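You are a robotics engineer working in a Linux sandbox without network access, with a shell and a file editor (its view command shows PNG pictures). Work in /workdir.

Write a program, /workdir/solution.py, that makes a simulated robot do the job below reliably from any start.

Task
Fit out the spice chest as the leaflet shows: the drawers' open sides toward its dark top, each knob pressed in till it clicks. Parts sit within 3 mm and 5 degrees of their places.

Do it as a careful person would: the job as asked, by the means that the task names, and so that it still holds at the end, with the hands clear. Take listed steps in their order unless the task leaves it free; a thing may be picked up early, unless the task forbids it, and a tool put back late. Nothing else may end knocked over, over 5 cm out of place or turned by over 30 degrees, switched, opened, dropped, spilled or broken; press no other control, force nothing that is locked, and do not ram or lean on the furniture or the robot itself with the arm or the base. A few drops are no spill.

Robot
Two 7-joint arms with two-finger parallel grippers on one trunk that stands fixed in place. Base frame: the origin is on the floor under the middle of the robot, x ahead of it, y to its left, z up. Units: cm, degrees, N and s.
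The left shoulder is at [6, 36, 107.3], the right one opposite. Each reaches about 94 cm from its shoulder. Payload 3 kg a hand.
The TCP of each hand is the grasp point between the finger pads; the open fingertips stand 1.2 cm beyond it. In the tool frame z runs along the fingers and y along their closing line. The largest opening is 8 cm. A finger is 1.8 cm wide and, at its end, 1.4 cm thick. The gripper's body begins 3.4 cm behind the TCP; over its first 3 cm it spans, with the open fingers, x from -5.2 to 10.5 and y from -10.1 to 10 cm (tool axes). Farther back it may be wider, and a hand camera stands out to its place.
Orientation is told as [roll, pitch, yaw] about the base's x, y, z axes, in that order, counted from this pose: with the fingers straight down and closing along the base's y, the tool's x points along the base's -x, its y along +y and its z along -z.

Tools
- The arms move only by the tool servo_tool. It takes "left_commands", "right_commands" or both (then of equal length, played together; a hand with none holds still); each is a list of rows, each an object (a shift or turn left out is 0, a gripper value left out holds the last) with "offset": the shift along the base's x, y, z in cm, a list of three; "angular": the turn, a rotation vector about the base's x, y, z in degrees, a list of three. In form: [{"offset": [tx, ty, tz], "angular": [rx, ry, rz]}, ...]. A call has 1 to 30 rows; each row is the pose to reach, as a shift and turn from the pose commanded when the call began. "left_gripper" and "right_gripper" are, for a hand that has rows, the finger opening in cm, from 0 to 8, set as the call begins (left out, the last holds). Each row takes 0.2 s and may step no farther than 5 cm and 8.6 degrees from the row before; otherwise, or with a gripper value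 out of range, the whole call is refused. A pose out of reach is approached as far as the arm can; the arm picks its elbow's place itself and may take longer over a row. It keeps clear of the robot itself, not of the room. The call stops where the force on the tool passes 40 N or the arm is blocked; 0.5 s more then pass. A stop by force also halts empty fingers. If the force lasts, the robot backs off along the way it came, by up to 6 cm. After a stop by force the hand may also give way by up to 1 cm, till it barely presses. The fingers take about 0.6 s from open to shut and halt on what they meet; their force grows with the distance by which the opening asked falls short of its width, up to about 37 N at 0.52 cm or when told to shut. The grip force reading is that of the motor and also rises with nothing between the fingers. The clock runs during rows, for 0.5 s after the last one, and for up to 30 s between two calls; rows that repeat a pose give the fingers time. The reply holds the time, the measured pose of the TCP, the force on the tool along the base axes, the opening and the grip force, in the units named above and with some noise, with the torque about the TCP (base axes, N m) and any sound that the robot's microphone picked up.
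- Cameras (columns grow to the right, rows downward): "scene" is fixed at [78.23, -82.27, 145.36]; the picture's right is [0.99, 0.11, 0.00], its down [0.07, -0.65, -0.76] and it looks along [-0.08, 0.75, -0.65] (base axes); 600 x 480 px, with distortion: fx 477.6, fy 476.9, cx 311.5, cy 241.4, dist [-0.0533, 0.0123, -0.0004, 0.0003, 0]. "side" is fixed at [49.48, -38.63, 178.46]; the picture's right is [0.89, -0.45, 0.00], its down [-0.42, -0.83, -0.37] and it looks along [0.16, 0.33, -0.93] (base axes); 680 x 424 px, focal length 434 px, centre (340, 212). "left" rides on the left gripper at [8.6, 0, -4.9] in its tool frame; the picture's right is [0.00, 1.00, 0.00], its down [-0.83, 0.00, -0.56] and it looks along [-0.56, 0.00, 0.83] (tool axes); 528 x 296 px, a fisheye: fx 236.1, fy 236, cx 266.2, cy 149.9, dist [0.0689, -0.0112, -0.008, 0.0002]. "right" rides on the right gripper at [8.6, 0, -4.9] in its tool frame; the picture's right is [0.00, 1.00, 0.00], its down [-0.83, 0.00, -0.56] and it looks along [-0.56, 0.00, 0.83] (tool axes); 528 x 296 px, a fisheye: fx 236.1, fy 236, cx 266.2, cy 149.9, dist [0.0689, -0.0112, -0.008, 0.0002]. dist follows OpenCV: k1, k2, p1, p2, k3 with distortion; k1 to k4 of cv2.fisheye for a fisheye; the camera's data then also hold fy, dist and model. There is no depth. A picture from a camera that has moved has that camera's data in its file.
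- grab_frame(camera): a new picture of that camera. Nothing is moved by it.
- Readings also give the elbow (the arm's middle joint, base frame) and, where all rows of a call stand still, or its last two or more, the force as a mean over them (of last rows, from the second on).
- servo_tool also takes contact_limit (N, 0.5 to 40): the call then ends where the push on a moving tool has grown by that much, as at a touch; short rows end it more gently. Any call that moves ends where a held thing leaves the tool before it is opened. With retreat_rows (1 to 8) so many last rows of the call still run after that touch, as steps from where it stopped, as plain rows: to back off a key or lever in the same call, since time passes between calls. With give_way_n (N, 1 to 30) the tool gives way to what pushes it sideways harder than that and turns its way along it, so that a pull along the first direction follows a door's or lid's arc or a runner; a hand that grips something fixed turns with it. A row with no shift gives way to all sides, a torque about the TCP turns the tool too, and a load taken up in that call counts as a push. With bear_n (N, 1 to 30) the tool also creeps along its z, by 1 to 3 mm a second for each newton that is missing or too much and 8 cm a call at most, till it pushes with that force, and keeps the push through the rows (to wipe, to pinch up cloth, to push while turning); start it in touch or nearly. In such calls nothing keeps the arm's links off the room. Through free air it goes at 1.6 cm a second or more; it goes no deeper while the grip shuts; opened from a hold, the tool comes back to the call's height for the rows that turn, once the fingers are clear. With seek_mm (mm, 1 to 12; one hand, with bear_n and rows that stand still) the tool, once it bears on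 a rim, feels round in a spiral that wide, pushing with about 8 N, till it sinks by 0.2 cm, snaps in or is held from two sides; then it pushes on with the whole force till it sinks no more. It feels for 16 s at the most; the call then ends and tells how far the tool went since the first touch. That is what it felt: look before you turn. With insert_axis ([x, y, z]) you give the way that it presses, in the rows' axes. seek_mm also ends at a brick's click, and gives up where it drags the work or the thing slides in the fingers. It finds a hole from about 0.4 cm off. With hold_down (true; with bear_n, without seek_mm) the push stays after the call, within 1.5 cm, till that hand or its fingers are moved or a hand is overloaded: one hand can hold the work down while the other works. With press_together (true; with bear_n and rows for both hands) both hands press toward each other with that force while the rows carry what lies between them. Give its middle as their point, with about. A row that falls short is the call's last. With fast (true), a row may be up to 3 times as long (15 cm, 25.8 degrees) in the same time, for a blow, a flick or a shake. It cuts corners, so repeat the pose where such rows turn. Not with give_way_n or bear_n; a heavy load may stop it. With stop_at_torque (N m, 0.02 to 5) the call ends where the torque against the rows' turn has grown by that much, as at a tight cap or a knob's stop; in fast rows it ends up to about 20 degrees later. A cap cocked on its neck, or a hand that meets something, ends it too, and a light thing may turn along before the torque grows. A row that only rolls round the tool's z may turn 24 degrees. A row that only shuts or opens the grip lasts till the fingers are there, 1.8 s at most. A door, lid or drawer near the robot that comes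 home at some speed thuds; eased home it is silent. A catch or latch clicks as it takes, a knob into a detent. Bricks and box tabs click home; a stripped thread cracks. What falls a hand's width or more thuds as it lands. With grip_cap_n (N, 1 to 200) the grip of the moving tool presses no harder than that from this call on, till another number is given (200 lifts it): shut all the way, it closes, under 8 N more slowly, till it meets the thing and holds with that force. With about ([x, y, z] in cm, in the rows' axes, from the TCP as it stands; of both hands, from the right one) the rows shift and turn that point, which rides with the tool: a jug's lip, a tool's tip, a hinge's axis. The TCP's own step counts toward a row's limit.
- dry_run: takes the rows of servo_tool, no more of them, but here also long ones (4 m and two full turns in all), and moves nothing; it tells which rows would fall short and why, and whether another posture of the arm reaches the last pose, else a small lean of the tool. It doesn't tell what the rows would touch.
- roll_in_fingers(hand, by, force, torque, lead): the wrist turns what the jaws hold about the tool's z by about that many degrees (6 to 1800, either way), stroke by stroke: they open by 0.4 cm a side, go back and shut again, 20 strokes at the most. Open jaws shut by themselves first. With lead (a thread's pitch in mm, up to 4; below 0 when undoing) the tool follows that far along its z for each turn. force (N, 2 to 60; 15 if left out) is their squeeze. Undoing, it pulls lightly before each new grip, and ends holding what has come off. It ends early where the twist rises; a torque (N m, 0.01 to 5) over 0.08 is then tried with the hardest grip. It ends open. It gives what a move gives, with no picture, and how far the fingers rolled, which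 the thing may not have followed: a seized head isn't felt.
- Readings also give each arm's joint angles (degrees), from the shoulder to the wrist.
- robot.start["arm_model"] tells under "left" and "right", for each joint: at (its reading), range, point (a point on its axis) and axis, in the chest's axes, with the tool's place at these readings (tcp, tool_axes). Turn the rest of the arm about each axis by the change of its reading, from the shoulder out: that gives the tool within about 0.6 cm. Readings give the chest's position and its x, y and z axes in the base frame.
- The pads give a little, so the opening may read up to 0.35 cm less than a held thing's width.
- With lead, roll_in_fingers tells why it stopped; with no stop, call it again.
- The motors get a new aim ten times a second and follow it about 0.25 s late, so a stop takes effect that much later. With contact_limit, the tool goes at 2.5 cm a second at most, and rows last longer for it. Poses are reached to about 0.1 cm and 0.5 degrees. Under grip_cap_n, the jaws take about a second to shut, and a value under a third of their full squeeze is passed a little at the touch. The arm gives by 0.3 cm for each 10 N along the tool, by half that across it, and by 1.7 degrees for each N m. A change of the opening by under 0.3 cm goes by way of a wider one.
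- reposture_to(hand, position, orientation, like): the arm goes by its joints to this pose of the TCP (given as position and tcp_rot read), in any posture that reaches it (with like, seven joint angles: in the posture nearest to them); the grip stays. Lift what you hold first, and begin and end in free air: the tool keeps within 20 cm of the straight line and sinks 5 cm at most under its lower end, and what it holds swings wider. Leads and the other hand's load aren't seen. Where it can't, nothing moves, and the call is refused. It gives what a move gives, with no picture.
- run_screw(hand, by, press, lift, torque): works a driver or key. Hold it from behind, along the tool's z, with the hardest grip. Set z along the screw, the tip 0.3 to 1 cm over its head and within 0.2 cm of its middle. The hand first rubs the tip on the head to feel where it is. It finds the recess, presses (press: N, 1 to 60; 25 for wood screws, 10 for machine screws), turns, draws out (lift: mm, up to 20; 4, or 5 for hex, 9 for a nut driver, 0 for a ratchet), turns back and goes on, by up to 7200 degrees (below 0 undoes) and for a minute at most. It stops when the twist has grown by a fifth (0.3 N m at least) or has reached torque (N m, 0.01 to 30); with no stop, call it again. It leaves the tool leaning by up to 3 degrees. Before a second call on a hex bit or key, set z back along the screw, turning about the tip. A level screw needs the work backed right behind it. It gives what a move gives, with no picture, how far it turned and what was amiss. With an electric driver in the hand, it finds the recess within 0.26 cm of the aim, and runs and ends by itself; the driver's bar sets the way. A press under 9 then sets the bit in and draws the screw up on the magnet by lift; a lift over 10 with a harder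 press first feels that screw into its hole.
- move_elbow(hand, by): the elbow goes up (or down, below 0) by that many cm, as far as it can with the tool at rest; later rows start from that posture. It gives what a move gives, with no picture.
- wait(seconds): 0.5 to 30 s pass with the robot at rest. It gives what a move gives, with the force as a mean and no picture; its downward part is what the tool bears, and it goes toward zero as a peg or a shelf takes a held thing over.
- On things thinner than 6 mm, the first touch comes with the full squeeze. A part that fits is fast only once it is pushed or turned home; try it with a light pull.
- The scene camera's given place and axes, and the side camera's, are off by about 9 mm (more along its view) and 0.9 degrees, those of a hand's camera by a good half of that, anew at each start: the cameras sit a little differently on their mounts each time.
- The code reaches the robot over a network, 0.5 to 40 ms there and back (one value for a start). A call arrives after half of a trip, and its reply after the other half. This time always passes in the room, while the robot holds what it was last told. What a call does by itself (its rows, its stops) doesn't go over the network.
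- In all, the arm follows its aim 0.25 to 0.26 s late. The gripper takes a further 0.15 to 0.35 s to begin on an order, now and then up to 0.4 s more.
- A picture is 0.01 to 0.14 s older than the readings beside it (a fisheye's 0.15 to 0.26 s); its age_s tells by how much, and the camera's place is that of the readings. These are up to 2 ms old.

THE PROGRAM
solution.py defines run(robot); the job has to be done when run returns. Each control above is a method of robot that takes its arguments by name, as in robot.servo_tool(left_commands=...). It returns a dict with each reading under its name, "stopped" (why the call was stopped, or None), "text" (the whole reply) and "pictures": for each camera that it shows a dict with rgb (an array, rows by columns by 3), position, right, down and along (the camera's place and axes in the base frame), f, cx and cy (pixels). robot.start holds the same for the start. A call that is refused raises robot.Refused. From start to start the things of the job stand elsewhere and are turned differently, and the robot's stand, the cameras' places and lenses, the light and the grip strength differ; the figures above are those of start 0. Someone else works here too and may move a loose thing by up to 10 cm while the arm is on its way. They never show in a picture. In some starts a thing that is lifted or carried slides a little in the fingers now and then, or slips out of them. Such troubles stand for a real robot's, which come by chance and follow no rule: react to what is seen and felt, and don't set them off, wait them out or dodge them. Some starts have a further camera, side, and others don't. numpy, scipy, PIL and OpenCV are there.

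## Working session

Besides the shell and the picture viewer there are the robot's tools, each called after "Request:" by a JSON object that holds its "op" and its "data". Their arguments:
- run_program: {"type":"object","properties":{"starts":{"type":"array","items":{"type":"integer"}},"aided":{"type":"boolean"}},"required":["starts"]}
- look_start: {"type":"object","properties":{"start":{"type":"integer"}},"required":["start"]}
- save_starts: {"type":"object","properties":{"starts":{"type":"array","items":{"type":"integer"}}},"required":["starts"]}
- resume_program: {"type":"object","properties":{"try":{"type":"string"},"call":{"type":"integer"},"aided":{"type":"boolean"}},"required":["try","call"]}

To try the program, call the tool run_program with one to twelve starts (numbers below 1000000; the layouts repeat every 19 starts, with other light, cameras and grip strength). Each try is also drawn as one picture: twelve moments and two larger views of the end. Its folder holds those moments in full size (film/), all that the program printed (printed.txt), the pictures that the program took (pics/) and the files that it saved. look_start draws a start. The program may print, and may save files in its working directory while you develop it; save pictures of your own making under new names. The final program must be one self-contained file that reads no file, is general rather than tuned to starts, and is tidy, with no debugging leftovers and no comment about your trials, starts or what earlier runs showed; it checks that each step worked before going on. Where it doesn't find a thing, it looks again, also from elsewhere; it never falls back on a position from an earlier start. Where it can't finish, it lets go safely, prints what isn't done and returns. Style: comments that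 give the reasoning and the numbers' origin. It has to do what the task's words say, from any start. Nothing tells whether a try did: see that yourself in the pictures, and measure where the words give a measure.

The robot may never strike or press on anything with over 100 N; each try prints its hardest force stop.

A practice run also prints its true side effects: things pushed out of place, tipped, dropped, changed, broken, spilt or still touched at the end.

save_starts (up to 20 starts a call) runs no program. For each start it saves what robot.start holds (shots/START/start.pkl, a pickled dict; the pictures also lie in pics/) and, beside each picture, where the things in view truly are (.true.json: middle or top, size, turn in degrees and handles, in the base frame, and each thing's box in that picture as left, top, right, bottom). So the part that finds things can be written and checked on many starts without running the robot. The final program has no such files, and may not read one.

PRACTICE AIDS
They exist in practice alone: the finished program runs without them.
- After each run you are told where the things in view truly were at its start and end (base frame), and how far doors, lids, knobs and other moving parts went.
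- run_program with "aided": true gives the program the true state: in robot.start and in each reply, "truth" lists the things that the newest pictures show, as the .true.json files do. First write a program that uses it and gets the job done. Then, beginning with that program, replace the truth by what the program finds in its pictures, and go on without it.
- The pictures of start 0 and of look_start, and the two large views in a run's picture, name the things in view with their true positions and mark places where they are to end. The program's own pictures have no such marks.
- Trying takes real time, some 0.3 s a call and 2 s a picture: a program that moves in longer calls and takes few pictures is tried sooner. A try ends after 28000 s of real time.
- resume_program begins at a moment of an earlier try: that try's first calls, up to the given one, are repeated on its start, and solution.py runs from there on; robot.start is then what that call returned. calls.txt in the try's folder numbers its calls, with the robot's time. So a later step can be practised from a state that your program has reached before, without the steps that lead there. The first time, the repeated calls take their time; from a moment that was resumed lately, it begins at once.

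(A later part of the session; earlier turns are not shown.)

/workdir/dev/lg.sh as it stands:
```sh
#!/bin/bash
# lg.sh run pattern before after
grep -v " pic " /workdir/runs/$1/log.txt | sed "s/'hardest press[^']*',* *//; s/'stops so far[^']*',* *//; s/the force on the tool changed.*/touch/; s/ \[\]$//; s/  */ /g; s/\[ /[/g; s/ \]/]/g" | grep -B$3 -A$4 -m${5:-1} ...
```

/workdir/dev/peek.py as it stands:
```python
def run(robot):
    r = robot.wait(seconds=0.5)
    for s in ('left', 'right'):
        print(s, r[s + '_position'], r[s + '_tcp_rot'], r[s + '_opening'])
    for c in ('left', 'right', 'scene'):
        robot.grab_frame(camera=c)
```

View /tmp/v.png

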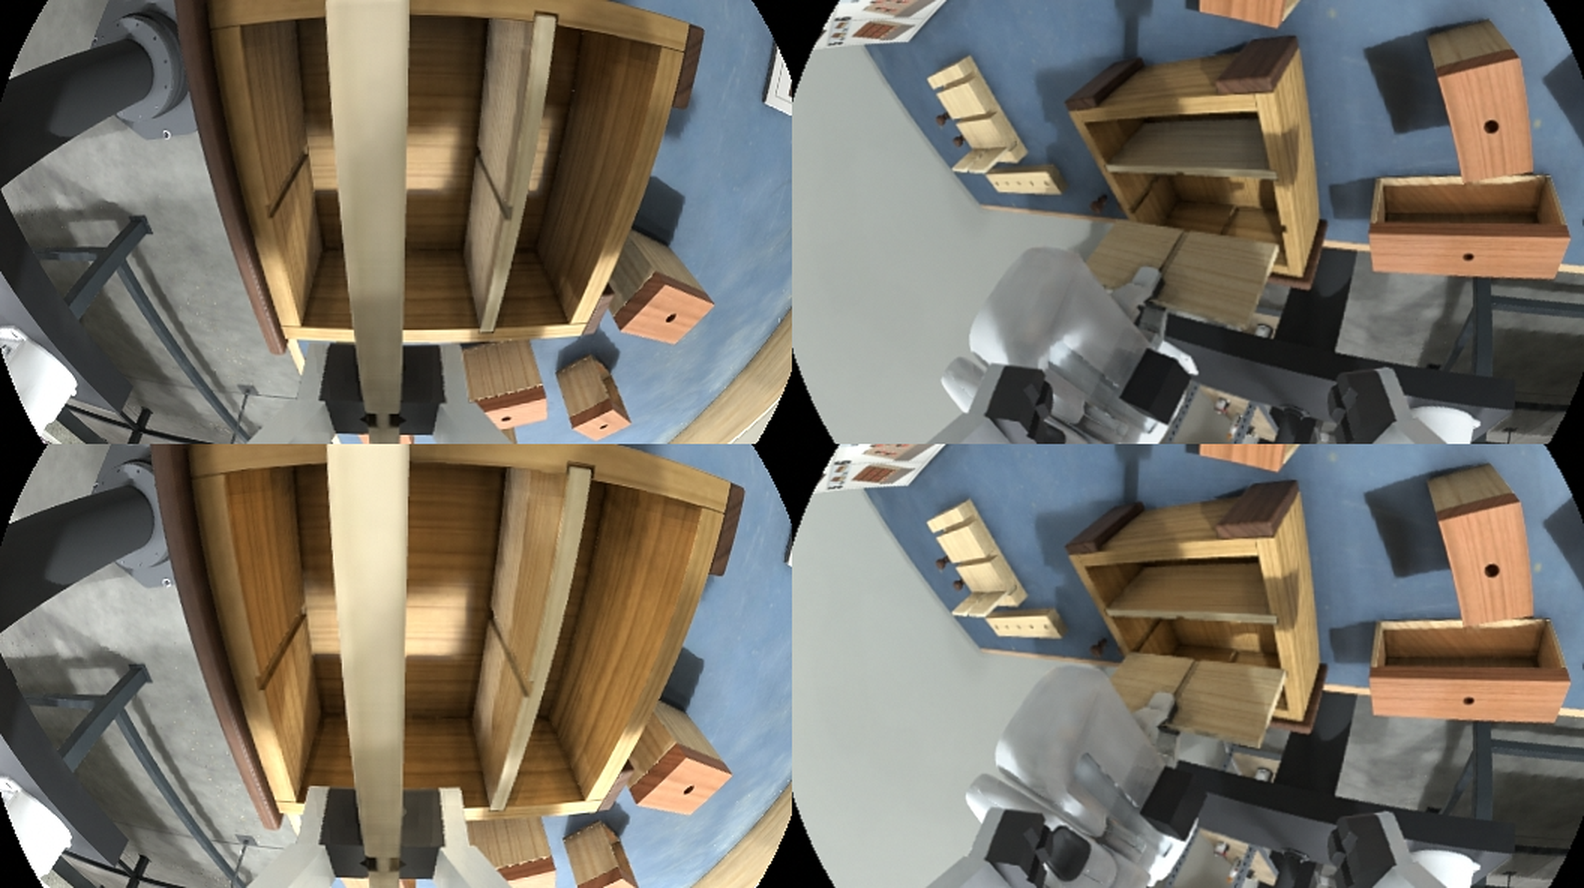

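```bash
cd /workdir; cp dev/peek.py solution.py; cat src/50_arm.py; sed -n 1,175p src/25_kit.py
```

```text
# ---------------------------------------------------------------------------------------------
# Arms
# ---------------------------------------------------------------------------------------------
DOWNWARD = pose(turn=(0, 180, 0))  # the tool at roll, pitch and yaw 0
ROW_SHIFT, ROW_TURN = 4.6, 8.0  # a little under what servo_tool allows for one row
MOST_SWIVEL = np.radians(10)  # takes the elbow up to 4 cm aside


class Mishap(Exception):
    """A step did not go as planned.  The things round `place` have to be looked at again."""

    def __init__(self, message, place=None):
        super().__init__(message)
        self.place = place


def tool_pose(position, yaw, lean=(0, 0)):
    """Fingers down, turned by `yaw`, then leant by a rotation vector about the base's x and y."""
    return pose(position, (*lean, 0)) @ pose(turn=(0, 0, yaw)) @ DOWNWARD


def tool_angles(side, tool):
    """The lean and yaw of tool_pose(), with the yaw unwound to the turn that this arm would make."""
    up = -tool[:3, 2]
    lean = unit(np.array([-up[1], up[0]])) * np.degrees(np.arccos(np.clip(up[2], -1, 1)))
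    yaw = yaw_of(pose(turn=(*-lean, 0)) @ tool @ DOWNWARD)
    outward = tool[:3, 3] - SHOULDER[side]
    middle = np.degrees(np.arctan2(outward[1], outward[0])) + ROLL_MIDDLE[side] + posture(side, tool)[1]
    return np.r_[lean, middle + wrapped(yaw - middle)]


def drawn_back(tools, distance):
    return tools @ pose((0, 0, -distance))


def backed_off(tool, distance):
    """The tool drawn off a thing between its fingers, as steeply upward as they allow."""
    return shifted(tool, distance * unit(UP - tool[2, 1] * tool[:3, 1]))


def raised(side, tool, height):
    """The tool lifted to a height, and drawn toward the shoulder as far as its reach then demands."""
    tool = shifted(tool, max(0.0, height - tool[2, 3]) * UP)
    inward = unit((SHOULDER[side] - tool[:3, 3]) * [1, 1, 0])
    return shifted(tool, 1.1 * max(0.0, stretch(side, tool) - STRETCH - 0.1) * inward)


def between(first, second, share):
    step = pose(turn=share * turn_between(first, second))
    result = step @ first
    result[:3, 3] = first[:3, 3] + share * (second[:3, 3] - first[:3, 3])
    return result


def nearest_on(path, frame):
    """The pose along a path of poses that comes nearest to this one's place."""
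    points = np.array(path)[:, :3, 3]
    legs = np.diff(points, axis=0)
    shares = np.clip(((frame[:3, 3] - points[:-1]) * legs).sum(axis=1) / ((legs ** 2).sum(axis=1) + 1e-9), 0, 1)
    k = np.linalg.norm(points[:-1] + shares[:, None] * legs - frame[:3, 3], axis=1).argmin()
    return between(path[k], path[k + 1], shares[k])


class Hand:
    """One arm: its last readings, the pose that it was last told, and what it holds."""

    def __init__(self, robot, side):
        self.robot, self.side, self.camera, self.other = robot, side, Camera(), None
        self.held, self.hold, self.width = None, None, 0.0  # a thing, its pose in the tool frame, its width there
        self.failures = []  # tool poses at which something went wrong
        self.clicked = False  # since this was last cleared
        self.cramped = False  # the arm has got into a posture in which its joints run out of travel
        self.read(robot.start)
        self.aim = self.tool.copy()

    def read(self, reply):
        self.reply = reply
        self.tool = np.eye(4)
        self.tool[:3, :3] = Rotation.from_euler('xyz', reply[self.side + '_tcp_rot'], degrees=True).as_matrix()
        self.tool[:3, 3] = reply[self.side + '_position']
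        self.tool = self.tool @ DOWNWARD
        self.swivel = swivel_of(self.side, self.tool, reply[self.side + '_elbow'])
        # The first and the fifth joint stay within 90 degrees, unless the shoulder or the wrist has flipped over.
        flipped = np.abs(reply[self.side + '_joint angles'])[[0, 4]].max() > 110
        self.cramped |= flipped or 'at its end' in reply['text']
        self.opening = reply[self.side + '_opening']
        self.clicked |= 'snap' in reply['text']
        if self.held:
            thing, before = self.held, self.held.middle
            thing.pose = self.tool @ self.hold
            if self.opening < self.width - 0.35 or 'left the tool' in reply['text']:
                self.held, self.aim, thing.lost = None, self.tool.copy(), True
                way = before - thing.middle  # the hand has gone on by some 10 cm before a loss is noticed
                thing.pose = shifted(thing.pose, min(10, np.linalg.norm(way)) * unit(way))
                thing.pose[2, 3] += TABLE - thing.corners[:, 2].min()
                raise Mishap(f'the {thing.kind} slipped out of the fingers', thing.middle)

    def call(self, control, **arguments):
        try:
            self.read(control(**arguments))
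        except self.robot.Refused as refusal:
            raise Mishap(f'a move was refused: {refusal}') from None

    def send(self, poses, opening=None, **options):
        rows = {self.side + '_commands': [
            {'offset': (row[:3, 3] - self.aim[:3, 3]).tolist(), 'angular': turn_between(self.aim, row).tolist()}
            for row in poses]}
        if opening is not None:
            rows[self.side + '_gripper'] = float(opening)
        self.call(self.robot.servo_tool, **rows, **options)

    def back_out(self, path):
        """A link of the arm has met something, which the force on the tool does not show: go back a
        few rows along the path at once."""
        passed = np.linalg.norm((np.array(path) - self.tool) * [10, 10, 10, 1], axis=(1, 2)).argmin()
        self.failures.append(path[-1])
        self.aim = self.tool.copy()
        self.send(self.route([path[max(0, passed - 4)]], 0.8, self.aim)[:30])
        self.aim = self.tool.copy()
        raise Mishap(f'the {self.side} arm has touched something', drawn_back(self.tool, 12)[:3, 3])

    def play(self, poses, opening=None, **options):
        """Send poses as rows.  Returns why the arm stopped early, or None."""
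        for start in range(0, len(poses), 30):
            part = poses[start:start + 30]
            self.send(part, opening, **options)
            stopped, text = self.reply['stopped'], self.reply['text']
            if stopped and 'blocked' in stopped:
                self.back_out([self.aim] + part)
            if "on the row's line" in text:
                self.aim = nearest_on([self.aim] + part, self.tool)
            elif stopped or 'bear_n' in options or 'out of reach' in text:  # the robot now counts from where it is
                self.aim = self.tool.copy()
            else:
                self.aim = part[-1].copy()
                continue
            return stopped if stopped or start + 30 >= len(poses) else self.move(poses[-1], **options)
        return None

    def route(self, stops, pace, here):
        """Rows from a pose through the stops, easing in and out of each leg."""
        rows = []
        for stop in stops:
            first, last = (np.r_[frame[:3, 3], tool_angles(self.side, frame)] for frame in (here, stop))
            change = last - first
            turn = np.linalg.norm(change[3:5]) + abs(change[5])
            count = int(np.ceil(max(np.linalg.norm(change[:3]) / ROW_SHIFT, turn / ROW_TURN, 1e-3) / pace))
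            shares = [1] if count == 1 else (np.arange(count + 1) + 0.5).clip(0, count) / count
            for share in shares:
                state = first + share * change
                rows.append(tool_pose(state[:3], state[5], state[3:5]))
            here = stop
        return rows

    def move(self, *stops, pace=1.0, **options):
        return self.play(self.route(stops, pace, self.aim), **options)

    def roam(self, stops, opening, wall):
        """A long move.  As the wrist turns, the arm lets its elbow drift aside by up to 1 cm a row, toward
        the wall or down onto the things.  So it goes in stages, and the elbow is raised in between."""
        def drift(within):
            """How much of the gap to the wall the elbow has used up, where that gap is under `within`."""
            return max(0, (gaps(self.solids([self.tool]), wall, within) - gaps(self.solids(), wall, within))[0])

        rows = self.route(stops, 1.0, self.aim)
        while rows:
            room = gaps(self.solids(rows[:15]), wall, 20.0) - drift(20.0)
            count = max(2, np.argmin(np.r_[room > 1 + np.arange(len(room)), False]))
            if stopped := self.play(rows[:count], opening):
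                return stopped
            if abs(self.swivel) > MOST_SWIVEL or drift(5.0) > 0.7:
                self.call(self.robot.move_elbow, hand=self.side, by=20)
            rows, opening = self.route(rows[count:count + 1], 1.05, self.aim) + rows[count + 1:], None
        return None

    def uncramp(self):
        """Go by the joints to the posture of the start, high above the bench and far from the wall."""
        self.move(raised(self.side, self.aim, 102))
        self.call(self.robot.reposture_to, hand=self.side, position=[60, SHOULDER[self.side][1] / 2, 106],
                  orientation=[0, 0, 0], like=list(self.robot.start[self.side + '_joint angles']))
        self.aim, self.cramped = self.tool.copy(), False

    def pause(self):
        """Let the arm come to rest.  Rows count from the pose last commanded, which is not reported,
        so `aim` is drawn toward the readings: only in part where sticking joints explain the miss."""
        self.read(self.robot.wait(seconds=0.5))
        shift, turn = self.tool[:3, 3] - self.aim[:3, 3], turn_between(self.aim, self.tool)
        self.aim = between(self.aim, self.tool, 0.3 if np.linalg.norm(shift) < 0.3 and np.linalg.norm(turn) < 1 else 1)

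    def settle(self, target):
        """Go to a pose as exactly as the joints allow."""
        self.move(target, pace=0.4)
        for _ in range(2):
            self.pause()
            if np.linalg.norm(target[:2, 3] - self.tool[:2, 3]) < 0.12:
                break
            self.move(target)

    def creep(self, depth, force):
        """Straight down until a touch.  A stop acts 0.25 s late, so the rows are only 1 mm long."""
        steps = np.linspace(0, depth, min(30, int(np.ceil(depth / 0.1))) + 1)[1:]
        return self.play([shifted(self.aim, -step * UP) for step in steps], contact_limit=force)

    def set_opening(self, opening):
        return self.play([self.aim], opening=opening)

    def look(self):
        """A picture, once the arm has come to rest: it is up to 0.26 s older than its readings."""
        self.pause()
        picture = self.robot.grab_frame(camera=self.side)['pictures'][self.side]
        return View(picture, self.camera, (self.tool, self.opening), (self.other.tool, self.other.opening))

    def reluctance(self, tools):
        """An added cost for tool poses at or under those that have failed, so that another way is tried."""
        cost = 0.0
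        for failure in self.failures:
            near = np.linalg.norm((tools[..., :3, 3] - failure[:3, 3]) * [1, 1, 0.15], axis=-1) < 2.5
            cost = cost + 2 * near * ((tools[..., :3, :3] * failure[:3, :3]).sum(axis=(-1, -2)) > 2.9)
        return cost

    def solids(self, tools=None, opening=None):
        """The arm and what it holds: where it is, or at other poses with the elbow raised."""
        tools, swivel = (self.tool[None], self.swivel) if tools is None else (np.array(tools), 0.0)
        parts = [arm_solids(self.side, tools, max(self.opening, opening or 0), swivel)]
        if self.held:
            parts.append(solids(self.held.bounds, tools @ self.hold))
        return np.concatenate(parts, axis=1)


FLOOR, RIM = 0.58, 7.58  # heights of the inside of the case's back panel and of its walls
DEPTH = 7.0  # height of every shelf, divider and drawer
SHELF_Y = 2.7  # the shelves' grooves lie this far to either side of the case's middle
REST_FLOOR = 0.7  # height of the bottom of the three slots in the rest


def case_shape():
    """The case lies on its back: 15.2 x 15.4 inside, walls 1.2 thick, a dark top and dark feet."""
    walls = [box(-8.8, 8.8, -8.9, 8.9, 0, FLOOR), box(-7.6, 7.6, -8.9, -7.7, FLOOR, RIM),
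             box(-0.33, 0.33, 7.92, 8.9, FLOOR, RIM)]
    dark = [box(-9.53, 9.53, 8.9, 9.83, 0, 8.15)]
    for side in (-1, 1):
        walls += [box(side * 8.0, side * 8.8, -8.9, 8.9, FLOOR, RIM),
                  box(side * 0.33, side * 7.6, 7.7, 8.9, FLOOR, RIM)]
        for y0, y1 in ((-8.9, -SHELF_Y - 0.43), (-SHELF_Y + 0.43, SHELF_Y - 0.43), (SHELF_Y + 0.43, 8.9)):
            walls.append(box(side * 7.6, side * 8.0, y0, y1, FLOOR, RIM))
        dark.append(box(side * 5.24, side * 8.8, -9.8, -8.9, 0, RIM))
    return Boards(walls, dark, spacing=0.6)


def shelf_shape(grooved_sides):
    """15.9 x 0.8, with a groove 0.66 wide and 0.22 deep down the middle of the given faces."""
    web = [side * (0.18 if side in grooved_sides else 0.4) for side in (-1, 1)]
    return Boards([box(-7.95, -0.33, -0.4, 0.4, 0, DEPTH), box(0.33, 7.95, -0.4, 0.4, 0, DEPTH),
                   box(-7.95, 7.95, *web, 0, DEPTH)])


def drawer_shape(half_length):
    """A drawer stands on its back, with its red front up and its open side toward +y."""
    x, y, foot, front = half_length - 0.02, 2.23, 0.2, 5.8  # the back's edges are bevelled by `foot`
    sides = [box(side * x, side * (x - 0.48), -y, y, foot, front) for side in (-1, 1)]
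    return Boards(sides + [box(-x, x, -y, -y + 0.4, foot, front), box(-x, x, -y, y, foot, 0.45)],
                  [box(-half_length, half_length, -2.26, 2.26, front, DEPTH)], holes=[(0, 0, 0.32)])


SHAPES = {
    'case': case_shape(),
    'lower shelf': shelf_shape((1,)),
    'upper shelf': shelf_shape((-1, 1)),
    'divider': Boards([box(-2.5, 2.5, -0.3, 0.3, 0, DEPTH)], spacing=0.3),
    'small drawer': drawer_shape(3.57),
    'wide drawer': drawer_shape(7.52),
    'knob': Turned([[(0, 0.3), (0.9, 0.33)], [(0.9, 0.64), (1.1, 0.63), (1.5, 0.42)],
                    [(1.5, 0.42), (2.0, 0.91), (2.6, 0.92), (2.85, 0.65), (3.0, 0.2)]]),
    'rest': Boards([box(-6, 6, -8.5, 8.5, 0, REST_FLOOR)]
                   + [box(-6, 6, side * y0, side * y1, 0, 2.5)
                      for side in (-1, 1) for y0, y1 in ((0.5, 5.5), (6.5, 8.5))],
                   spacing=0.6),
    'rack': Boards([box(-10.5, 10.5, -2.2, 2.2, 0, 1.9)], holes=[(4.2 * k, 0, 0.32) for k in range(-2, 3)],
                   spacing=0.6),
}
HEAD, HEAD_RADIUS, PEG = 2.3, 0.92, 0.9  # of a knob: height of its head's middle, its radius, its peg's length
LYING = 76  # degrees from upright, for a knob that lies on its head and its collar
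BOARDS = ('lower shelf', 'upper shelf', 'divider')


class Thing:
    """A thing of the job, where it is believed to be."""

    def __init__(self, kind, frame):
        self.kind, self.shape, self.pose = kind, SHAPES[kind], frame
        self.centre, self.half = (self.shape.low + self.shape.high) / 2, (self.shape.high - self.shape.low) / 2
        self.radius = np.linalg.norm(self.half)
        self.host = None  # the case, once it is in there
        self.place = None  # its pose in the case, once it is on its way there
        self.signs = np.zeros(2)  # log odds that its -y and its +y face is open, or grooved
        self.lost = False  # it is not where `pose` says, and has yet to be found
        self.home = False  # it has been felt to be all the way down in its place

    @property
    def middle(self):
        return to_world(self.pose, self.centre)

    @property
    def corners(self):
        return to_world(self.pose, list(itertools.product(*zip(self.shape.low, self.shape.high))))

    @property
    def top(self):
        """The point straight above its middle."""
        return self.middle + UP * (self.half / (np.abs(self.pose[2, :3]) + 1e-9)).min()

    @property
    def upright(self):
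        return (abs(self.pose[2, 2]) if self.kind in BOARDS else self.pose[2, 2]) > 0.99

    @property
    def bounds(self):
        return np.array([[self.shape.low, self.shape.high]])

    def half_turn(self, axis):
        """A half turn about one of the axes through its middle, in its own frame."""
        return pose(self.centre) @ pose(turn=180 * np.eye(3)[axis]) @ pose(-self.centre)

    def symmetries(self):
        """The turns, in its own frame, that leave it as it was."""
        if self.kind == 'knob':
            return [level_pose(0, 0, 0, yaw) for yaw in range(0, 360, 30)]
        axes = {'lower shelf': (1,), 'upper shelf': (0, 1, 2), 'divider': (0, 1, 2)}.get(self.kind, ())
        return [np.eye(4)] + [self.half_turn(axis) for axis in axes]

    def stances(self, rank):
        """Ways to leave it on the bench with its middle over the origin: upright, or one or two regrasps
        short of that.  The last resort is to leave it as it is turned."""
        if self.kind == 'knob':  # one that stands on its head is tipped until it rolls over
            turns = [[(0, 0, 0)], [(0, LYING, 0)], [(0, 115, 0)]]
        else:
            turns = [[(0, 0, 0)], [(0, 90, 0), (0, -90, 0)],
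                     [(90, 0, 0), (-90, 0, 0)] + [(180, 0, 0)] * ('drawer' in self.kind)]
        turns.append([turn_between(np.eye(4), self.pose)])
        frames = [pose(turn=turn) @ pose(-self.centre * [1, 1, rank > 0]) for turn in turns[rank]]
        return [shifted(frame, (TABLE - min(0, to_world(frame, self.shape.points)[:, 2].min())) * UP)
                for frame in frames]

    def better_stances(self):
        """All poses that are nearer to upright than its own."""
        ranks = [np.array([stance @ turn for stance in self.stances(rank) for turn in self.symmetries()])
                 for rank in range(3)]
        return np.vstack(ranks[:max(1, np.argmax([(frames[:, 2, :3] @ self.pose[2, :3]).max() for frames in ranks]))])

    def bedded(self):
        """The pose in which it would lie on the bare bench, and how far it has to tip for that."""
        up, options = self.pose[2, :3], []
        for stance in self.stances(0) + self.stances(1) + self.stances(2) * (self.kind != 'knob'):
            for wanted in (stance @ self.symmetries())[:, 2, :3]:
                if self.kind == 'knob':  # it may have rolled any way about its axis
                    wanted = unit(up * [1, 1, 0]) * np.hypot(*wanted[:2]) + wanted[2] * UP
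                angle = np.degrees(np.arccos(np.clip(up @ wanted, -1, 1)))
                turn = pose(np.r_[self.middle[:2], to_world(stance, self.centre)[2]],
                            angle * unit(np.cross(self.pose[:3, :3] @ wanted, UP)))
                options.append((turn @ pose(-self.middle) @ self.pose, angle))
        return min(options, key=lambda option: option[1])

    def bed_down(self):
        """If it very nearly rests on the bench, take it that it does."""
        frame, angle = self.bedded()
        if angle < (14 if self.kind == 'knob' else 4.5) and abs(self.middle - to_world(frame, self.centre))[2] < 0.35:
            self.pose = frame

    def turn_round(self):
        """Exchange the beliefs about its two faces."""
        self.pose, self.signs = self.pose @ self.half_turn(2), self.signs[::-1].copy()


# The leaflet's steps in their order, with the places of the parts in the case's frame.
STEPS = {'lower shelf': [pose((0, -SHELF_Y, FLOOR))],
         'upper shelf': [pose((0, SHELF_Y, FLOOR))],
         'divider': [level_pose(0, y, FLOOR, 90) for y in (0, 2 * SHELF_Y)],
         'small drawer': [pose((x, y, FLOOR)) for y in (0, 2 * SHELF_Y) for x in (-3.95, 3.95)],
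         'wide drawer': [pose((0, -2 * SHELF_Y, FLOOR))]}
STEPS['knob'] = [place @ pose((0, 0, DEPTH - PEG)) for place in STEPS['small drawer'] + STEPS['wide drawer']]


def entry_of(kind):
    """How far above its seat a part meets its opening."""
    return PEG if kind == 'knob' else DEPTH


# The hand in the tool frame, from the stated spans and from pictures of it: body, the box on its
# back, camera, camera stalk, flange; then the three parts of each finger, shut.
HAND = np.array([box(-2.2, 2.2, -10.2, 10.2, -5.4, -3.4), box(-3.2, 3.2, -10.2, 10.2, -10.5, -5.4),
                 box(-5.3, -2, -2, 2, -8.5, -4.3), box(6.3, 10.8, -2, 2, -8.5, -3.3), box(2, 7, -1, 1, -10, -6),
                 box(-5.5, 5.5, -5.5, 5.5, -26, -10.5)]
                + [box(-x, x, 0, side * y, z0, z1) for side in (-1, 1)
                   for x, y, z0, z1 in ((0.9, 1.5, -0.6, 1.2), (1.05, 2.3, -1.9, -0.6), (1.1, 3.0, -3.4, -1.9))])
FINGER_SIDE = np.repeat([0, -1, 1], [6, 3, 3])
FINGERS = FINGER_SIDE != 0
FINGERTIP = 1.2  # beyond the TCP


def hand_boxes(opening):
    """The hand's boxes for one opening, or for an array of them."""
    return HAND + np.multiply.outer(opening, FINGER_SIDE / 2)[..., None, None] * [0, 1, 0]
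```

Request:
{"op": "resume_program", "data": {"try": "036_start136", "call": 274}}

```text
start 136: the program ran to its end; ended at 394 s after 4 calls; force stops 0; side effects: chest shelf1 is still touched; picture: runs/040_start136/film.png
truly, at the start (base frame, cm): spice chest case middle [82.9, 9.8, 78.1], turned 87.0 degrees; one-groove shelf middle [89.6, 33.8, 78.2], turned -94.0 degrees; two-groove shelf middle [83.6, 34.3, 78.2], turned -94.0 degrees; divider middle [77.9, 38.0, 78.2], turned -94.0 degrees; divider middle [77.4, 31.4, 78.2], turned -94.0 degrees; wide drawer middle [67.1, -25.2, 77.5], turned -84.0 degrees; small drawer middle [89.7, -30.2, 77.5], turned -47.0 degrees; small drawer middle [77.9, -24.6, 77.5], turned -163.0 degrees; small drawer middle [88.1, -12.8, 77.5], turned 157.0 degrees; small drawer middle [74.6, -12.6, 77.5], turned -13.0 degrees; drawer knob middle [69.4, 14.8, 75.5], turned 106.0 degrees; drawer knob middle [83.4, 46.4, 75.5], turned 171.0 degrees; drawer knob middle [78.4, 45.7, 75.5], turned -82.0 degrees; drawer knob middle [64.5, 12.3, 75.5], turned -151.0 degrees; drawer knob middle [64.0, 18.0, 75.5], turned 42.0 degrees; knob rack middle [68.0, 35.5, 74.9], turned -90.0 degrees
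truly, at the end (base frame, cm): spice chest case middle [71.7, -4.3, 78.1], turned 88.0 degrees; one-groove shelf middle [74.5, -4.4, 78.1], turned 88.0 degrees; two-groove shelf middle [69.1, -4.1, 82.2], turned -92.0 degrees; divider middle [76.0, 38.7, 78.2], turned -95.0 degrees; divider middle [75.5, 32.3, 78.2], turned -95.0 degrees; wide drawer middle [67.1, -25.2, 77.5], turned -84.0 degrees; small drawer middle [89.7, -30.2, 77.5], turned -47.0 degrees; small drawer middle [77.9, -24.6, 77.5], turned -163.0 degrees; small drawer middle [88.1, -12.8, 77.5], turned 157.0 degrees; small drawer middle [77.9, -38.0, 77.5], turned -135.0 degrees; drawer knob middle [66.1, -40.0, 75.5], turned 160.0 degrees; drawer knob middle [83.4, 46.4, 75.5], turned 171.0 degrees; drawer knob middle [78.4, 45.7, 75.5], turned -82.0 degrees; drawer knob middle [64.5, 12.3, 75.5], turned -151.0 degrees; drawer knob middle [64.0, 18.0, 75.5], turned 42.0 degrees; knob rack middle [68.0, 35.5, 74.9], turned -90.0 degrees
left [69.17, -4.07, 85.15] [-1.7, -3.0, -91.5] 0.75
right [80.45, -15.55, 98.83] [-25.5, -16.5, 165.5] 8.01
```

```bash
cd /workdir; cat src/*.py > solution.py; tail -40 runs/040_start136/calls.txt | sed 's/ s servo_tool/ S/; s/ s wait/ w/; s/ s grab_frame/ PIC/; s/ s move_elbow/ e/' | paste - - - - - - - - - - 
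```

```text
239 349.9 e	240 350.9 w	241 350.9 PIC	242 351.9 w	243 344.1 PIC	244 345.6 S	245 346.6 w	246 348.5 S	247 353.8 S	248 355.1 S
249 356.1 w	250 356.2 PIC	251 357.2 w	252 357.2 PIC	253 358.7 S	254 359.7 w	255 361.8 S	256 367.1 S	257 368.4 S	258 369.4 w
259 369.4 PIC	260 370.4 w	261 370.4 PIC	262 372.3 S	263 373.3 w	264 374.7 S	265 380.0 S	266 381.3 S	267 382.3 w	268 382.3 PIC
269 383.3 w	270 383.4 PIC	271 384.9 S	272 385.9 w	273 387.1 S	274 392.4 S	275 393.4 w	276 393.5 PIC	277 393.5 PIC	278 393.5 PIC
```

```bash
cd /workdir; W=200 dev/lg.sh 037_start136 "^#269 " 0 16 | cut -c1-170; cp dev/peek.py solution.py; for r in runs/03[2457]_start*; do grep -h -E "^>> insert|^<< (enter|lower)|bear_n|^<< press" $r/log.txt 2>/dev/null| awk '/>> insert/{s=""} /bear_n/{s=s" B"} /<< enter/{s=s" e"substr($NF,1,1)} /<< lower/{s=s" l"substr($NF,1,1)} /<< press/{if (s!=" eT lT") print FILENAME, $4,$5, s}' | sed "s|^-|$r|"; done
```

```text
#269 388.2 r n10 [80.17 -15.51 99.25] [-25.7 -16.5 165.9] F [-1. 0.4 0.1] o 8.0 
#270 389.4 r n0 {'by': 20} [80.15 -15.53 99.2] [-25.7 -16.6 165.7] F [0. -0.2 -0.4] o 8.0 ['right hand out of reach, approached as far as the arm can: row 1']
<< watch left [69.18 -3.31 81.01] = True 
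<< confirm case@[71.8 -3.4 78.1] = 0.78 moved [-0.04 -0.03] 0.0
<< gauge left True = 0.73 hold [-0.08 0.16 -0.07 -0.96 -0.73 -0.16] case [-0.06 -0.03] 0.0 in case [-0.22 2.41 9.69]
#275 392.5 l n1 [69.11 -3.33 88.37] [-0.9 1. -92.9] F [-0.4 0.1 -0.6] o 0.76 
#277 395.6 l n12 {'t_limit': 2.5} [69.04 -3.32 87.82] [-0.8 0.8 -92.8] F [0.8 0. 0.2] o 0.76 ["stopped in row 8 (left hand): touch
#278 400.9 l n24 {'bear_n': 3} [68.96 -3.24 87.4] [-1. 1. -93.] F [0. 1. -0.7] o 0.76 
<< enter left 7.00 0 = False 
#279 402.2 l n4 [68.85 -3.34 90.02] [-0.9 1. -92.9] F [-0.5 -0.2 0.3] o 0.76 
<< confirm case@[71.6 -3.3 78.1] = 0.78 moved [-0.16 0.11] -0.4
<< gauge left True = 0.76 hold [-0. 0.04 -0.12 -0.26 -0.99 0.09] case [-0.16 0.11] -0.4 in case [-0.19 2.59 9.73]
#284 405.4 l n1 [68.73 -3.18 88.31] [-1.2 1.3 -93.4] F [0.9 -0.3 -0.3] o 0.76 
#286 407.9 l n12 {'t_limit': 2.5} [68.85 -3.12 87.95] [-1.3 1.3 -93.4] F [0.1 -0.2 -0.2] o 0.76 ["stopped in row 5 (left hand): touch
#287 413.2 l n24 {'bear_n': 3} [68.8 -3.17 87.72] [-1.2 2. -93.4] F [-1.1 0. 2.8] o 0.76 
<< enter left 7.00 1 = False 
#288 414.5 l n4 [68.82 -3.17 89.77] [-1.2 1.6 -93.5] F [1.3 -0.4 -0.2] o 0.76 
runs/034_start122 lower shelf@[74.6  B eT lT
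runs/034_start122 upper shelf@[69.2  B eT lT
runs/034_start122 divider@[66.6 -5.3  B eT lT
runs/034_start122 knob@[67.9 -9.  B eT lT
runs/034_start122 knob@[73. -7.5  B eT lT
runs/035_start130 divider@[70.3 -8.8  B eT lT
runs/035_start130 small drawer@[75.  B eT lT
runs/035_start130 knob@[75.1 -3.4  B eT lT
runs/035_start130 knob@[74.7 -8.8  B eT lT
runs/035_start133 lower shelf@[71.6  B eT lT
runs/035_start133 small drawer@[63.  B eT lT
runs/035_start133 knob@[ 63.7  B eT lT
runs/035_start133 knob@[63.1 -5.9  B eT lT
runs/035_start137 upper shelf@[64.9  B eT lT
runs/035_start137 divider@[62. -7.2  B eT lT
runs/035_start137 divider@[67.4 -7.  B eT lT
runs/035_start137 small drawer@[  B eT lT
runs/035_start137 knob@[ 62.5  B eT lT
runs/035_start141 lower shelf@[74.7  B eT lT
runs/035_start141 divider@[72.4 -3.3  B eT lT
runs/035_start141 knob@[70.8 0.3  B eT lT
runs/035_start160 upper shelf@[69.3  B eT lT
runs/035_start160 divider@[66.8 -5.4  B eT lT
runs/035_start160 divider@[71.8 -3.8  eT lF eT lT
runs/035_start160 small drawer@[72.9  B eT lT
runs/035_start160 small drawer@[65.1  B eF B eT lT
runs/035_start160 knob@[67.7 -9.5  B eT lT
runs/035_start160 knob@[72.7 -7.7  B eT lT
runs/035_start160 knob@[65. -1.8  B eT lT
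runs/035_start160 knob@[ 74.3  B eT lT
runs/037_start136 upper shelf@[68.4  B eF B eF B eT lF B eT lT
runs/037_start136 divider@[70.9 -3.5  B eT lT
runs/037_start136 divider@[65.9 -3.2  B eT lT
runs/037_start136 small drawer@[65.9  B eT lT
runs/037_start136 knob@[71.5 0.4  B eT lT
runs/037_start136 knob@[65.7 -7.2  B eT lT
runs/037_start136 knob@[71.1 -7.5  B eT lT
runs/037_start155 upper shelf@[69.1  B eT lT
runs/037_start155 small drawer@[71.5  B eT lT
runs/037_start155 knob@[66.7 0.9  B eT lT
runs/037_start155 knob@[72.1 0.7  B eT lT
```

Request:
{"op": "resume_program", "data": {"try": "036_start136", "call": 247}}

```text
start 136: the program ran to its end; ended at 355 s after 4 calls; force stops 0; side effects: chest shelf1 is still touched; picture: runs/041_start136/film.png
truly, at the start (base frame, cm): spice chest case middle [82.9, 9.8, 78.1], turned 87.0 degrees; one-groove shelf middle [89.6, 33.8, 78.2], turned -94.0 degrees; two-groove shelf middle [83.6, 34.3, 78.2], turned -94.0 degrees; divider middle [77.9, 38.0, 78.2], turned -94.0 degrees; divider middle [77.4, 31.4, 78.2], turned -94.0 degrees; wide drawer middle [67.1, -25.2, 77.5], turned -84.0 degrees; small drawer middle [89.7, -30.2, 77.5], turned -47.0 degrees; small drawer middle [77.9, -24.6, 77.5], turned -163.0 degrees; small drawer middle [88.1, -12.8, 77.5], turned 157.0 degrees; small drawer middle [74.6, -12.6, 77.5], turned -13.0 degrees; drawer knob middle [69.4, 14.8, 75.5], turned 106.0 degrees; drawer knob middle [83.4, 46.4, 75.5], turned 171.0 degrees; drawer knob middle [78.4, 45.7, 75.5], turned -82.0 degrees; drawer knob middle [64.5, 12.3, 75.5], turned -151.0 degrees; drawer knob middle [64.0, 18.0, 75.5], turned 42.0 degrees; knob rack middle [68.0, 35.5, 74.9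], turned -90.0 degrees
truly, at the end (base frame, cm): spice chest case middle [71.6, -3.4, 78.1], turned 88.0 degrees; one-groove shelf middle [74.3, -3.6, 78.1], turned 88.0 degrees; two-groove shelf middle [69.0, -3.3, 83.7], turned -92.0 degrees; divider middle [76.0, 38.7, 78.2], turned -95.0 degrees; divider middle [75.5, 32.3, 78.2], turned -95.0 degrees; wide drawer middle [67.1, -25.2, 77.5], turned -84.0 degrees; small drawer middle [89.7, -30.2, 77.5], turned -47.0 degrees; small drawer middle [77.9, -24.6, 77.5], turned -163.0 degrees; small drawer middle [88.1, -12.8, 77.5], turned 157.0 degrees; small drawer middle [77.9, -38.0, 77.5], turned -135.0 degrees; drawer knob middle [66.1, -40.0, 75.5], turned 160.0 degrees; drawer knob middle [83.4, 46.4, 75.5], turned 171.0 degrees; drawer knob middle [78.4, 45.7, 75.5], turned -82.0 degrees; drawer knob middle [64.5, 12.3, 75.5], turned -151.0 degrees; drawer knob middle [64.0, 18.0, 75.5], turned 42.0 degrees; knob rack middle [68.0, 35.5, 74.9], turned -90.0 degrees
left [69.04, -3.3, 86.62] [-1.3, 0.9, -92.3] 0.75
right [80.45, -15.55, 98.82] [-25.5, -16.5, 165.5] 8.01
```

```bash
cd /workdir; cat src/*.py > solution.py; ls runs/041_start136/pics
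```

```text
285_left.json
285_left.png
286_right.json
286_right.png
287_scene.json
287_scene.png
```

```bash
cd /workdir; W=200 dev/lg.sh 037_start136 "^#288 " 0 26 | cut -c1-170; grep "<< gauge" runs/037_start136/log.txt | sed 's/  */ /g' | cut -c1-150; grep "<< gauge" runs/037_start155/log.txt | sed 's/  */ /g' | cut -c1-150 | head -12
```

```text
#288 414.5 l n4 [68.82 -3.17 89.77] [-1.2 1.6 -93.5] F [1.3 -0.4 -0.2] o 0.76 
<< confirm case@[71.6 -3.6 78.1] = 0.80 moved [-0.08 -0.33] 0.7
<< gauge left True = 0.71 hold [0.03 -0.02 0.07 -0.01 1.16 -0.05] case [-0.07 -0.35] 0.7 in case [0.5 2.65 9.44]
#293 417.5 l n1 [68.79 -3.48 88.28] [-1.2 0.1 -92.5] F [0.3 -0.5 -0.3] o 0.76 
#295 420.2 l n12 {'t_limit': 2.5} [68.82 -3.56 87.88] [-1.2 0.1 -92.5] F [-0.3 -0.2 -0.2] o 0.76 ["stopped in row 6 (left hand): touch
#296 425.6 l n24 {'bear_n': 3} [68.64 -3.48 85.85] [-1.2 0.3 -92.4] F [1. 1.9 -0.7] o 0.76 
<< enter left 7.00 2 = True 
<< confirm case@[71.3 -3.5 78.1] = 0.82 moved [-0.3 0.19] 0.1
<< gauge left True = 0.80 hold [0.03 -0.01 0.07 -0.04 0.62 0.09] case [-0.29 0.19] 0.1 in case [-0.08 2.51 5.48]
#301 430.1 l n15 {'t_limit': 7} [68.63 -3.54 83.93] [-1. 0.1 -92.5] F [0. -0.3 -0.5] o 0.76 ["stopped in row 8 (left hand): touch
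<< lower left True = False 
#302 432.3 l n8 [68.62 -3.5 89.96] [-1.2 0.1 -92.5] F [0.1 0.1 -1.2] o 0.76 
<< confirm case@[71.3 -3.6 78.1] = 0.82 moved [0.02 -0.14] 0.0
<< gauge left True = 0.74 hold [-0.05 0. -0.09 0.05 -0.68 -0.08] case [0.02 -0.14] 0.0 in case [-0.07 2.57 9.68]
#307 435.4 l n1 [68.48 -3.58 88.28] [-1.5 0.5 -92.5] F [0.8 0.9 -1.] o 0.76 
#309 437.1 l n1 [68.47 -3.47 88.2] [-1.5 0.5 -92.5] F [0.4 -0.7 -0.9] o 0.76 
#311 439.6 l n12 {'t_limit': 2.5} [68.56 -3.38 87.93] [-1.2 0.8 -92.5] F [0.9 0.8 0.9] o 0.76 ["stopped in row 5 (left hand): touch
#312 445.0 l n24 {'bear_n': 3} [68.48 -3.41 85.81] [-1.3 0.9 -92.4] F [-1.1 1.6 1.1] o 0.76 
<< enter left 7.00 3 = True 
<< confirm case@[71.1 -3.3 78.1] = 0.81 moved [-0.17 0.26] -0.0
<< gauge left True = 0.82 hold [0.05 0.02 0.12 -0.03 0.9 0.1] case [-0.17 0.26] -0.0 in case [-0.04 2.52 5.4]
#317 450.9 l n15 {'t_limit': 7} [68.49 -3.49 81.06] [-1. 0.7 -92.5] F [-1.7 0.7 3.1] o 0.76 
<< lower left True = True 
#318 452.4 l n1 {'gripper': 2.3} [68.48 -3.48 81.04] [-0.9 0.5 -92.5] F [-0.5 1. 0.8] o 2.27 
#319 453.7 l n4 [68.57 -3.45 83.99] [-0.9 0.5 -92.5] F [0.4 0.9 -0.1] o 2.27 
#320 454.8 l n1 {'gripper': 0.0} [68.57 -3.46 83.98] [-1.3 0.9 -92.5] F [0.3 0. -0.2] o 0.0 
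#321 455.6 l n1 [68.46 -3.27 85.23] [-0.7 0.3 -92.9] F [0. 0.1 -0.2] o 0.0 
<< gauge right True = 0.84 hold [-0.09 0.04 -0.03 0.01 -0.42 0.13] case [0. 0.] 0.0 in case [-47.77 2.58 1.99]
<< gauge right True = 0.75 hold [ 0.01 0.01 -0.05 -0. -0.48 0. ] case [0. 0.] 0.0 in case [-50.42 14.42 2.11]
<< gauge left True = 0.81 hold [ 0.06 0.08 -0.03 -0.07 -0.58 -0.08] case [ 0.01 -0.04] -0.2 in case [ 0.06 -2.74 9.71]
<< gauge left True = 0.79 hold [-0.02 0.04 0. -0.13 0. 0.04] case [0. 0.01] -0.0 in case [-0.03 -2.71 6.62]
<< gauge left True = 0.73 hold [-0.08 0.16 -0.07 -0.96 -0.73 -0.16] case [-0.06 -0.03] 0.0 in case [-0.22 2.41 9.69]
<< gauge left True = 0.76 hold [-0. 0.04 -0.12 -0.26 -0.99 0.09] case [-0.16 0.11] -0.4 in case [-0.19 2.59 9.73]
<< gauge left True = 0.71 hold [ 0.03 -0.02 0.07 -0.01 1.16 -0.05] case [-0.07 -0.35] 0.7 in case [0.5 2.65 9.44]
<< gauge left True = 0.80 hold [ 0.03 -0.01 0.07 -0.04 0.62 0.09] case [-0.29 0.19] 0.1 in case [-0.08 2.51 5.48]
<< gauge left True = 0.74 hold [-0.05 0. -0.09 0.05 -0.68 -0.08] case [ 0.02 -0.14] 0.0 in case [-0.07 2.57 9.68]
<< gauge left True = 0.82 hold [ 0.05 0.02 0.12 -0.03 0.9 0.1 ] case [-0.17 0.26] -0.0 in case [-0.04 2.52 5.4 ]
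<< gauge left True = 0.89 hold [ 0.14 0.07 0. 0.1 -0.4 -0.01] case [ 0.02 -0.17] -0.2 in case [ 0.13 -0.15 9.56]
<< gauge left True = 0.79 hold [ 0.05 0.01 -0.02 0.08 0.12 -0.04] case [-0.26 -0.01] -0.1 in case [ 0.03 -0.13 5.02]
<< gauge left True = 0.75 hold [-0.21 0.03 -0. 0.25 0.19 -0.17] case [0.19 0.08] -0.0 in case [0.01 5.36 9.57]
<< gauge left True = 0.85 hold [-0.05 0.01 0. 0.03 -1.44 -0.04] case [ 0.22 -0.02] 0.0 in case [0.01 5.29 5.47]
<< gauge right True = 0.77 hold [-0.05 -0.02 0.01 0.21 -0.39 -0.12] case [-0.24 -0.05] 0.1 in case [ 4.03 -0.16 9.63]
<< gauge right True = 0.70 hold [0.02 0. 0.04 0.04 0.37 0.02] case [0. 0.] 0.0 in case [3.92 0.01 6.62]
<< gauge right True = 0.89 hold [ 0.14 0.05 0.02 -0.31 -0.31 -0.07] case [0.04 0.01] 0.1 in case [3.92 5.36 9.48]
<< gauge right True = 0.88 hold [-0.03 0. 0.02 -0.04 0.59 -0.19] case [ 0.02 -0.07] 0.5 in case [4.02 5.29 5.07]
<< gauge right True = 0.81 hold [-0.01 0. 0.01 0.12 -0.1 0.04] case [-0.04 0.06] -0.3 in case [-4.1 -0. 9.59]
<< gauge right True = 0.85 hold [ 0.05 -0.03 0.05 0.09 0.04 0.07] case [ 0.03 -0.01] 0.0 in case [-3.96 -0.03 6.73]
<< gauge right True = 0.83 hold [-0.04 -0. 0.01 -0.07 0.39 -0.13] case [0.02 0.03] 0.0 in case [-4.09 5.31 9.56]
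<< gauge right True = 0.83 hold [-0.01 0.03 0.03 -0.06 -0.53 0. ] case [-0.04 0. ] -0.0 in case [-3.95 5.33 6.64]
<< gauge right True = 0.83 hold [-0.01 0. 0.04 -0.11 0.34 -0.03] case [ 0. -0.02] 0.1 in case [ 0.14 -5.26 9.54]
<< gauge right True = 0.79 hold [-0.02 0.03 0.03 -0.06 -0.2 -0.02] case [-0. 0.01] -0.1 in case [-0.07 -5.48 6.64]
<< gauge right False = 0.82 hold [ 0.1 0.03 -0.11 -0.04 -1.28 -0. ] case [0.07 0.03] -0.1 in case [4. 5.56 9.62]
<< gauge left True = 0.73 hold [ 0.15 0.04 -0.12 -0.09 -1.05 0. ] case [ 0.12 -0.03] -0.3 in case [3.93 0.23 9.7 ]
<< gauge left True = 0.71 hold [ 0.14 0.02 -0.15 -0.05 -0.76 0. ] case [-0.01 0.01] -0.0 in case [-3.85 5.45 9.65]
<< gauge left True = 0.71 hold [ 0.11 0.08 -0.11 -0.11 -0.6 0. ] case [-0.05 -0.07] 0.1 in case [-3.78 -0.13 9.78]
<< gauge left True = 0.84 hold [ 0.14 0.05 -0.09 -0.03 0.2 0. ] case [0.02 0.08] -0.1 in case [-0.13 -5.25 9.71]
<< gauge right True = 0.81 hold [-0.06 -0.01 -0. 0.11 -0.47 0.09] case [0. 0.] 0.0 in case [-47.85 2.72 2.1 ]
<< gauge right True = 0.78 hold [-0.05 0.02 -0.02 -0.01 -0.79 0.01] case [0. 0.] 0.0 in case [-50.28 14.53 2.18]
<< gauge left True = 0.66 hold [ 0.08 0.1 -0.02 0.14 0.19 0.03] case [-0.03 -0.08] -0.2 in case [ 0.31 -2.98 9.47]
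<< gauge left True = 0.75 hold [ 0. 0.01 0.02 -0.01 0.23 -0.11] case [ 0.04 -0.03] 0.0 in case [ 0.02 -2.69 6.54]
<< gauge left True = 0.75 hold [-0.01 0.05 0.02 0.37 0.08 0.06] case [-0.05 0.09] -0.0 in case [0.09 2.55 9.44]
<< gauge left True = 0.81 hold [ 0. 0.06 -0.03 -0.2 0.2 0.05] case [-0.09 -0.02] 0.1 in case [0.02 2.66 6.18]
<< gauge left True = 0.74 hold [ 0.32 0.05 0.01 0.04 -0.29 0.03] case [-0.1 0.13] -0.0 in case [-0.23 -0.52 9.45]
<< gauge left True = 0.74 hold [ 0.1 0.01 0.01 -0.02 1.72 0. ] case [-0.03 -0.03] -0.1 in case [ 0.07 -0.12 6.81]
<< gauge left True = 0.77 hold [ 0.03 0.05 -0. 0.16 -0.09 0.09] case [0.22 0.09] 0.0 in case [-0.14 5.45 9.6 ]
<< gauge left True = 0.79 hold [0.05 0.01 0.01 0. 0.68 0.02] case [0.01 0. ] 0.1 in case [-0.01 5.55 6.69]
<< gauge right True = 0.71 hold [-0.02 -0. 0.06 0. -0.28 -0.04] case [-0.27 -0. ] -0.1 in case [-3.97 -0.17 9.2 ]
<< gauge right True = 0.68 hold [ 0.02 -0.01 -0.01 -0.1 0.43 0.1 ] case [ 0.08 -0.15] -0.1 in case [-3.85 -0.05 5.12]
```

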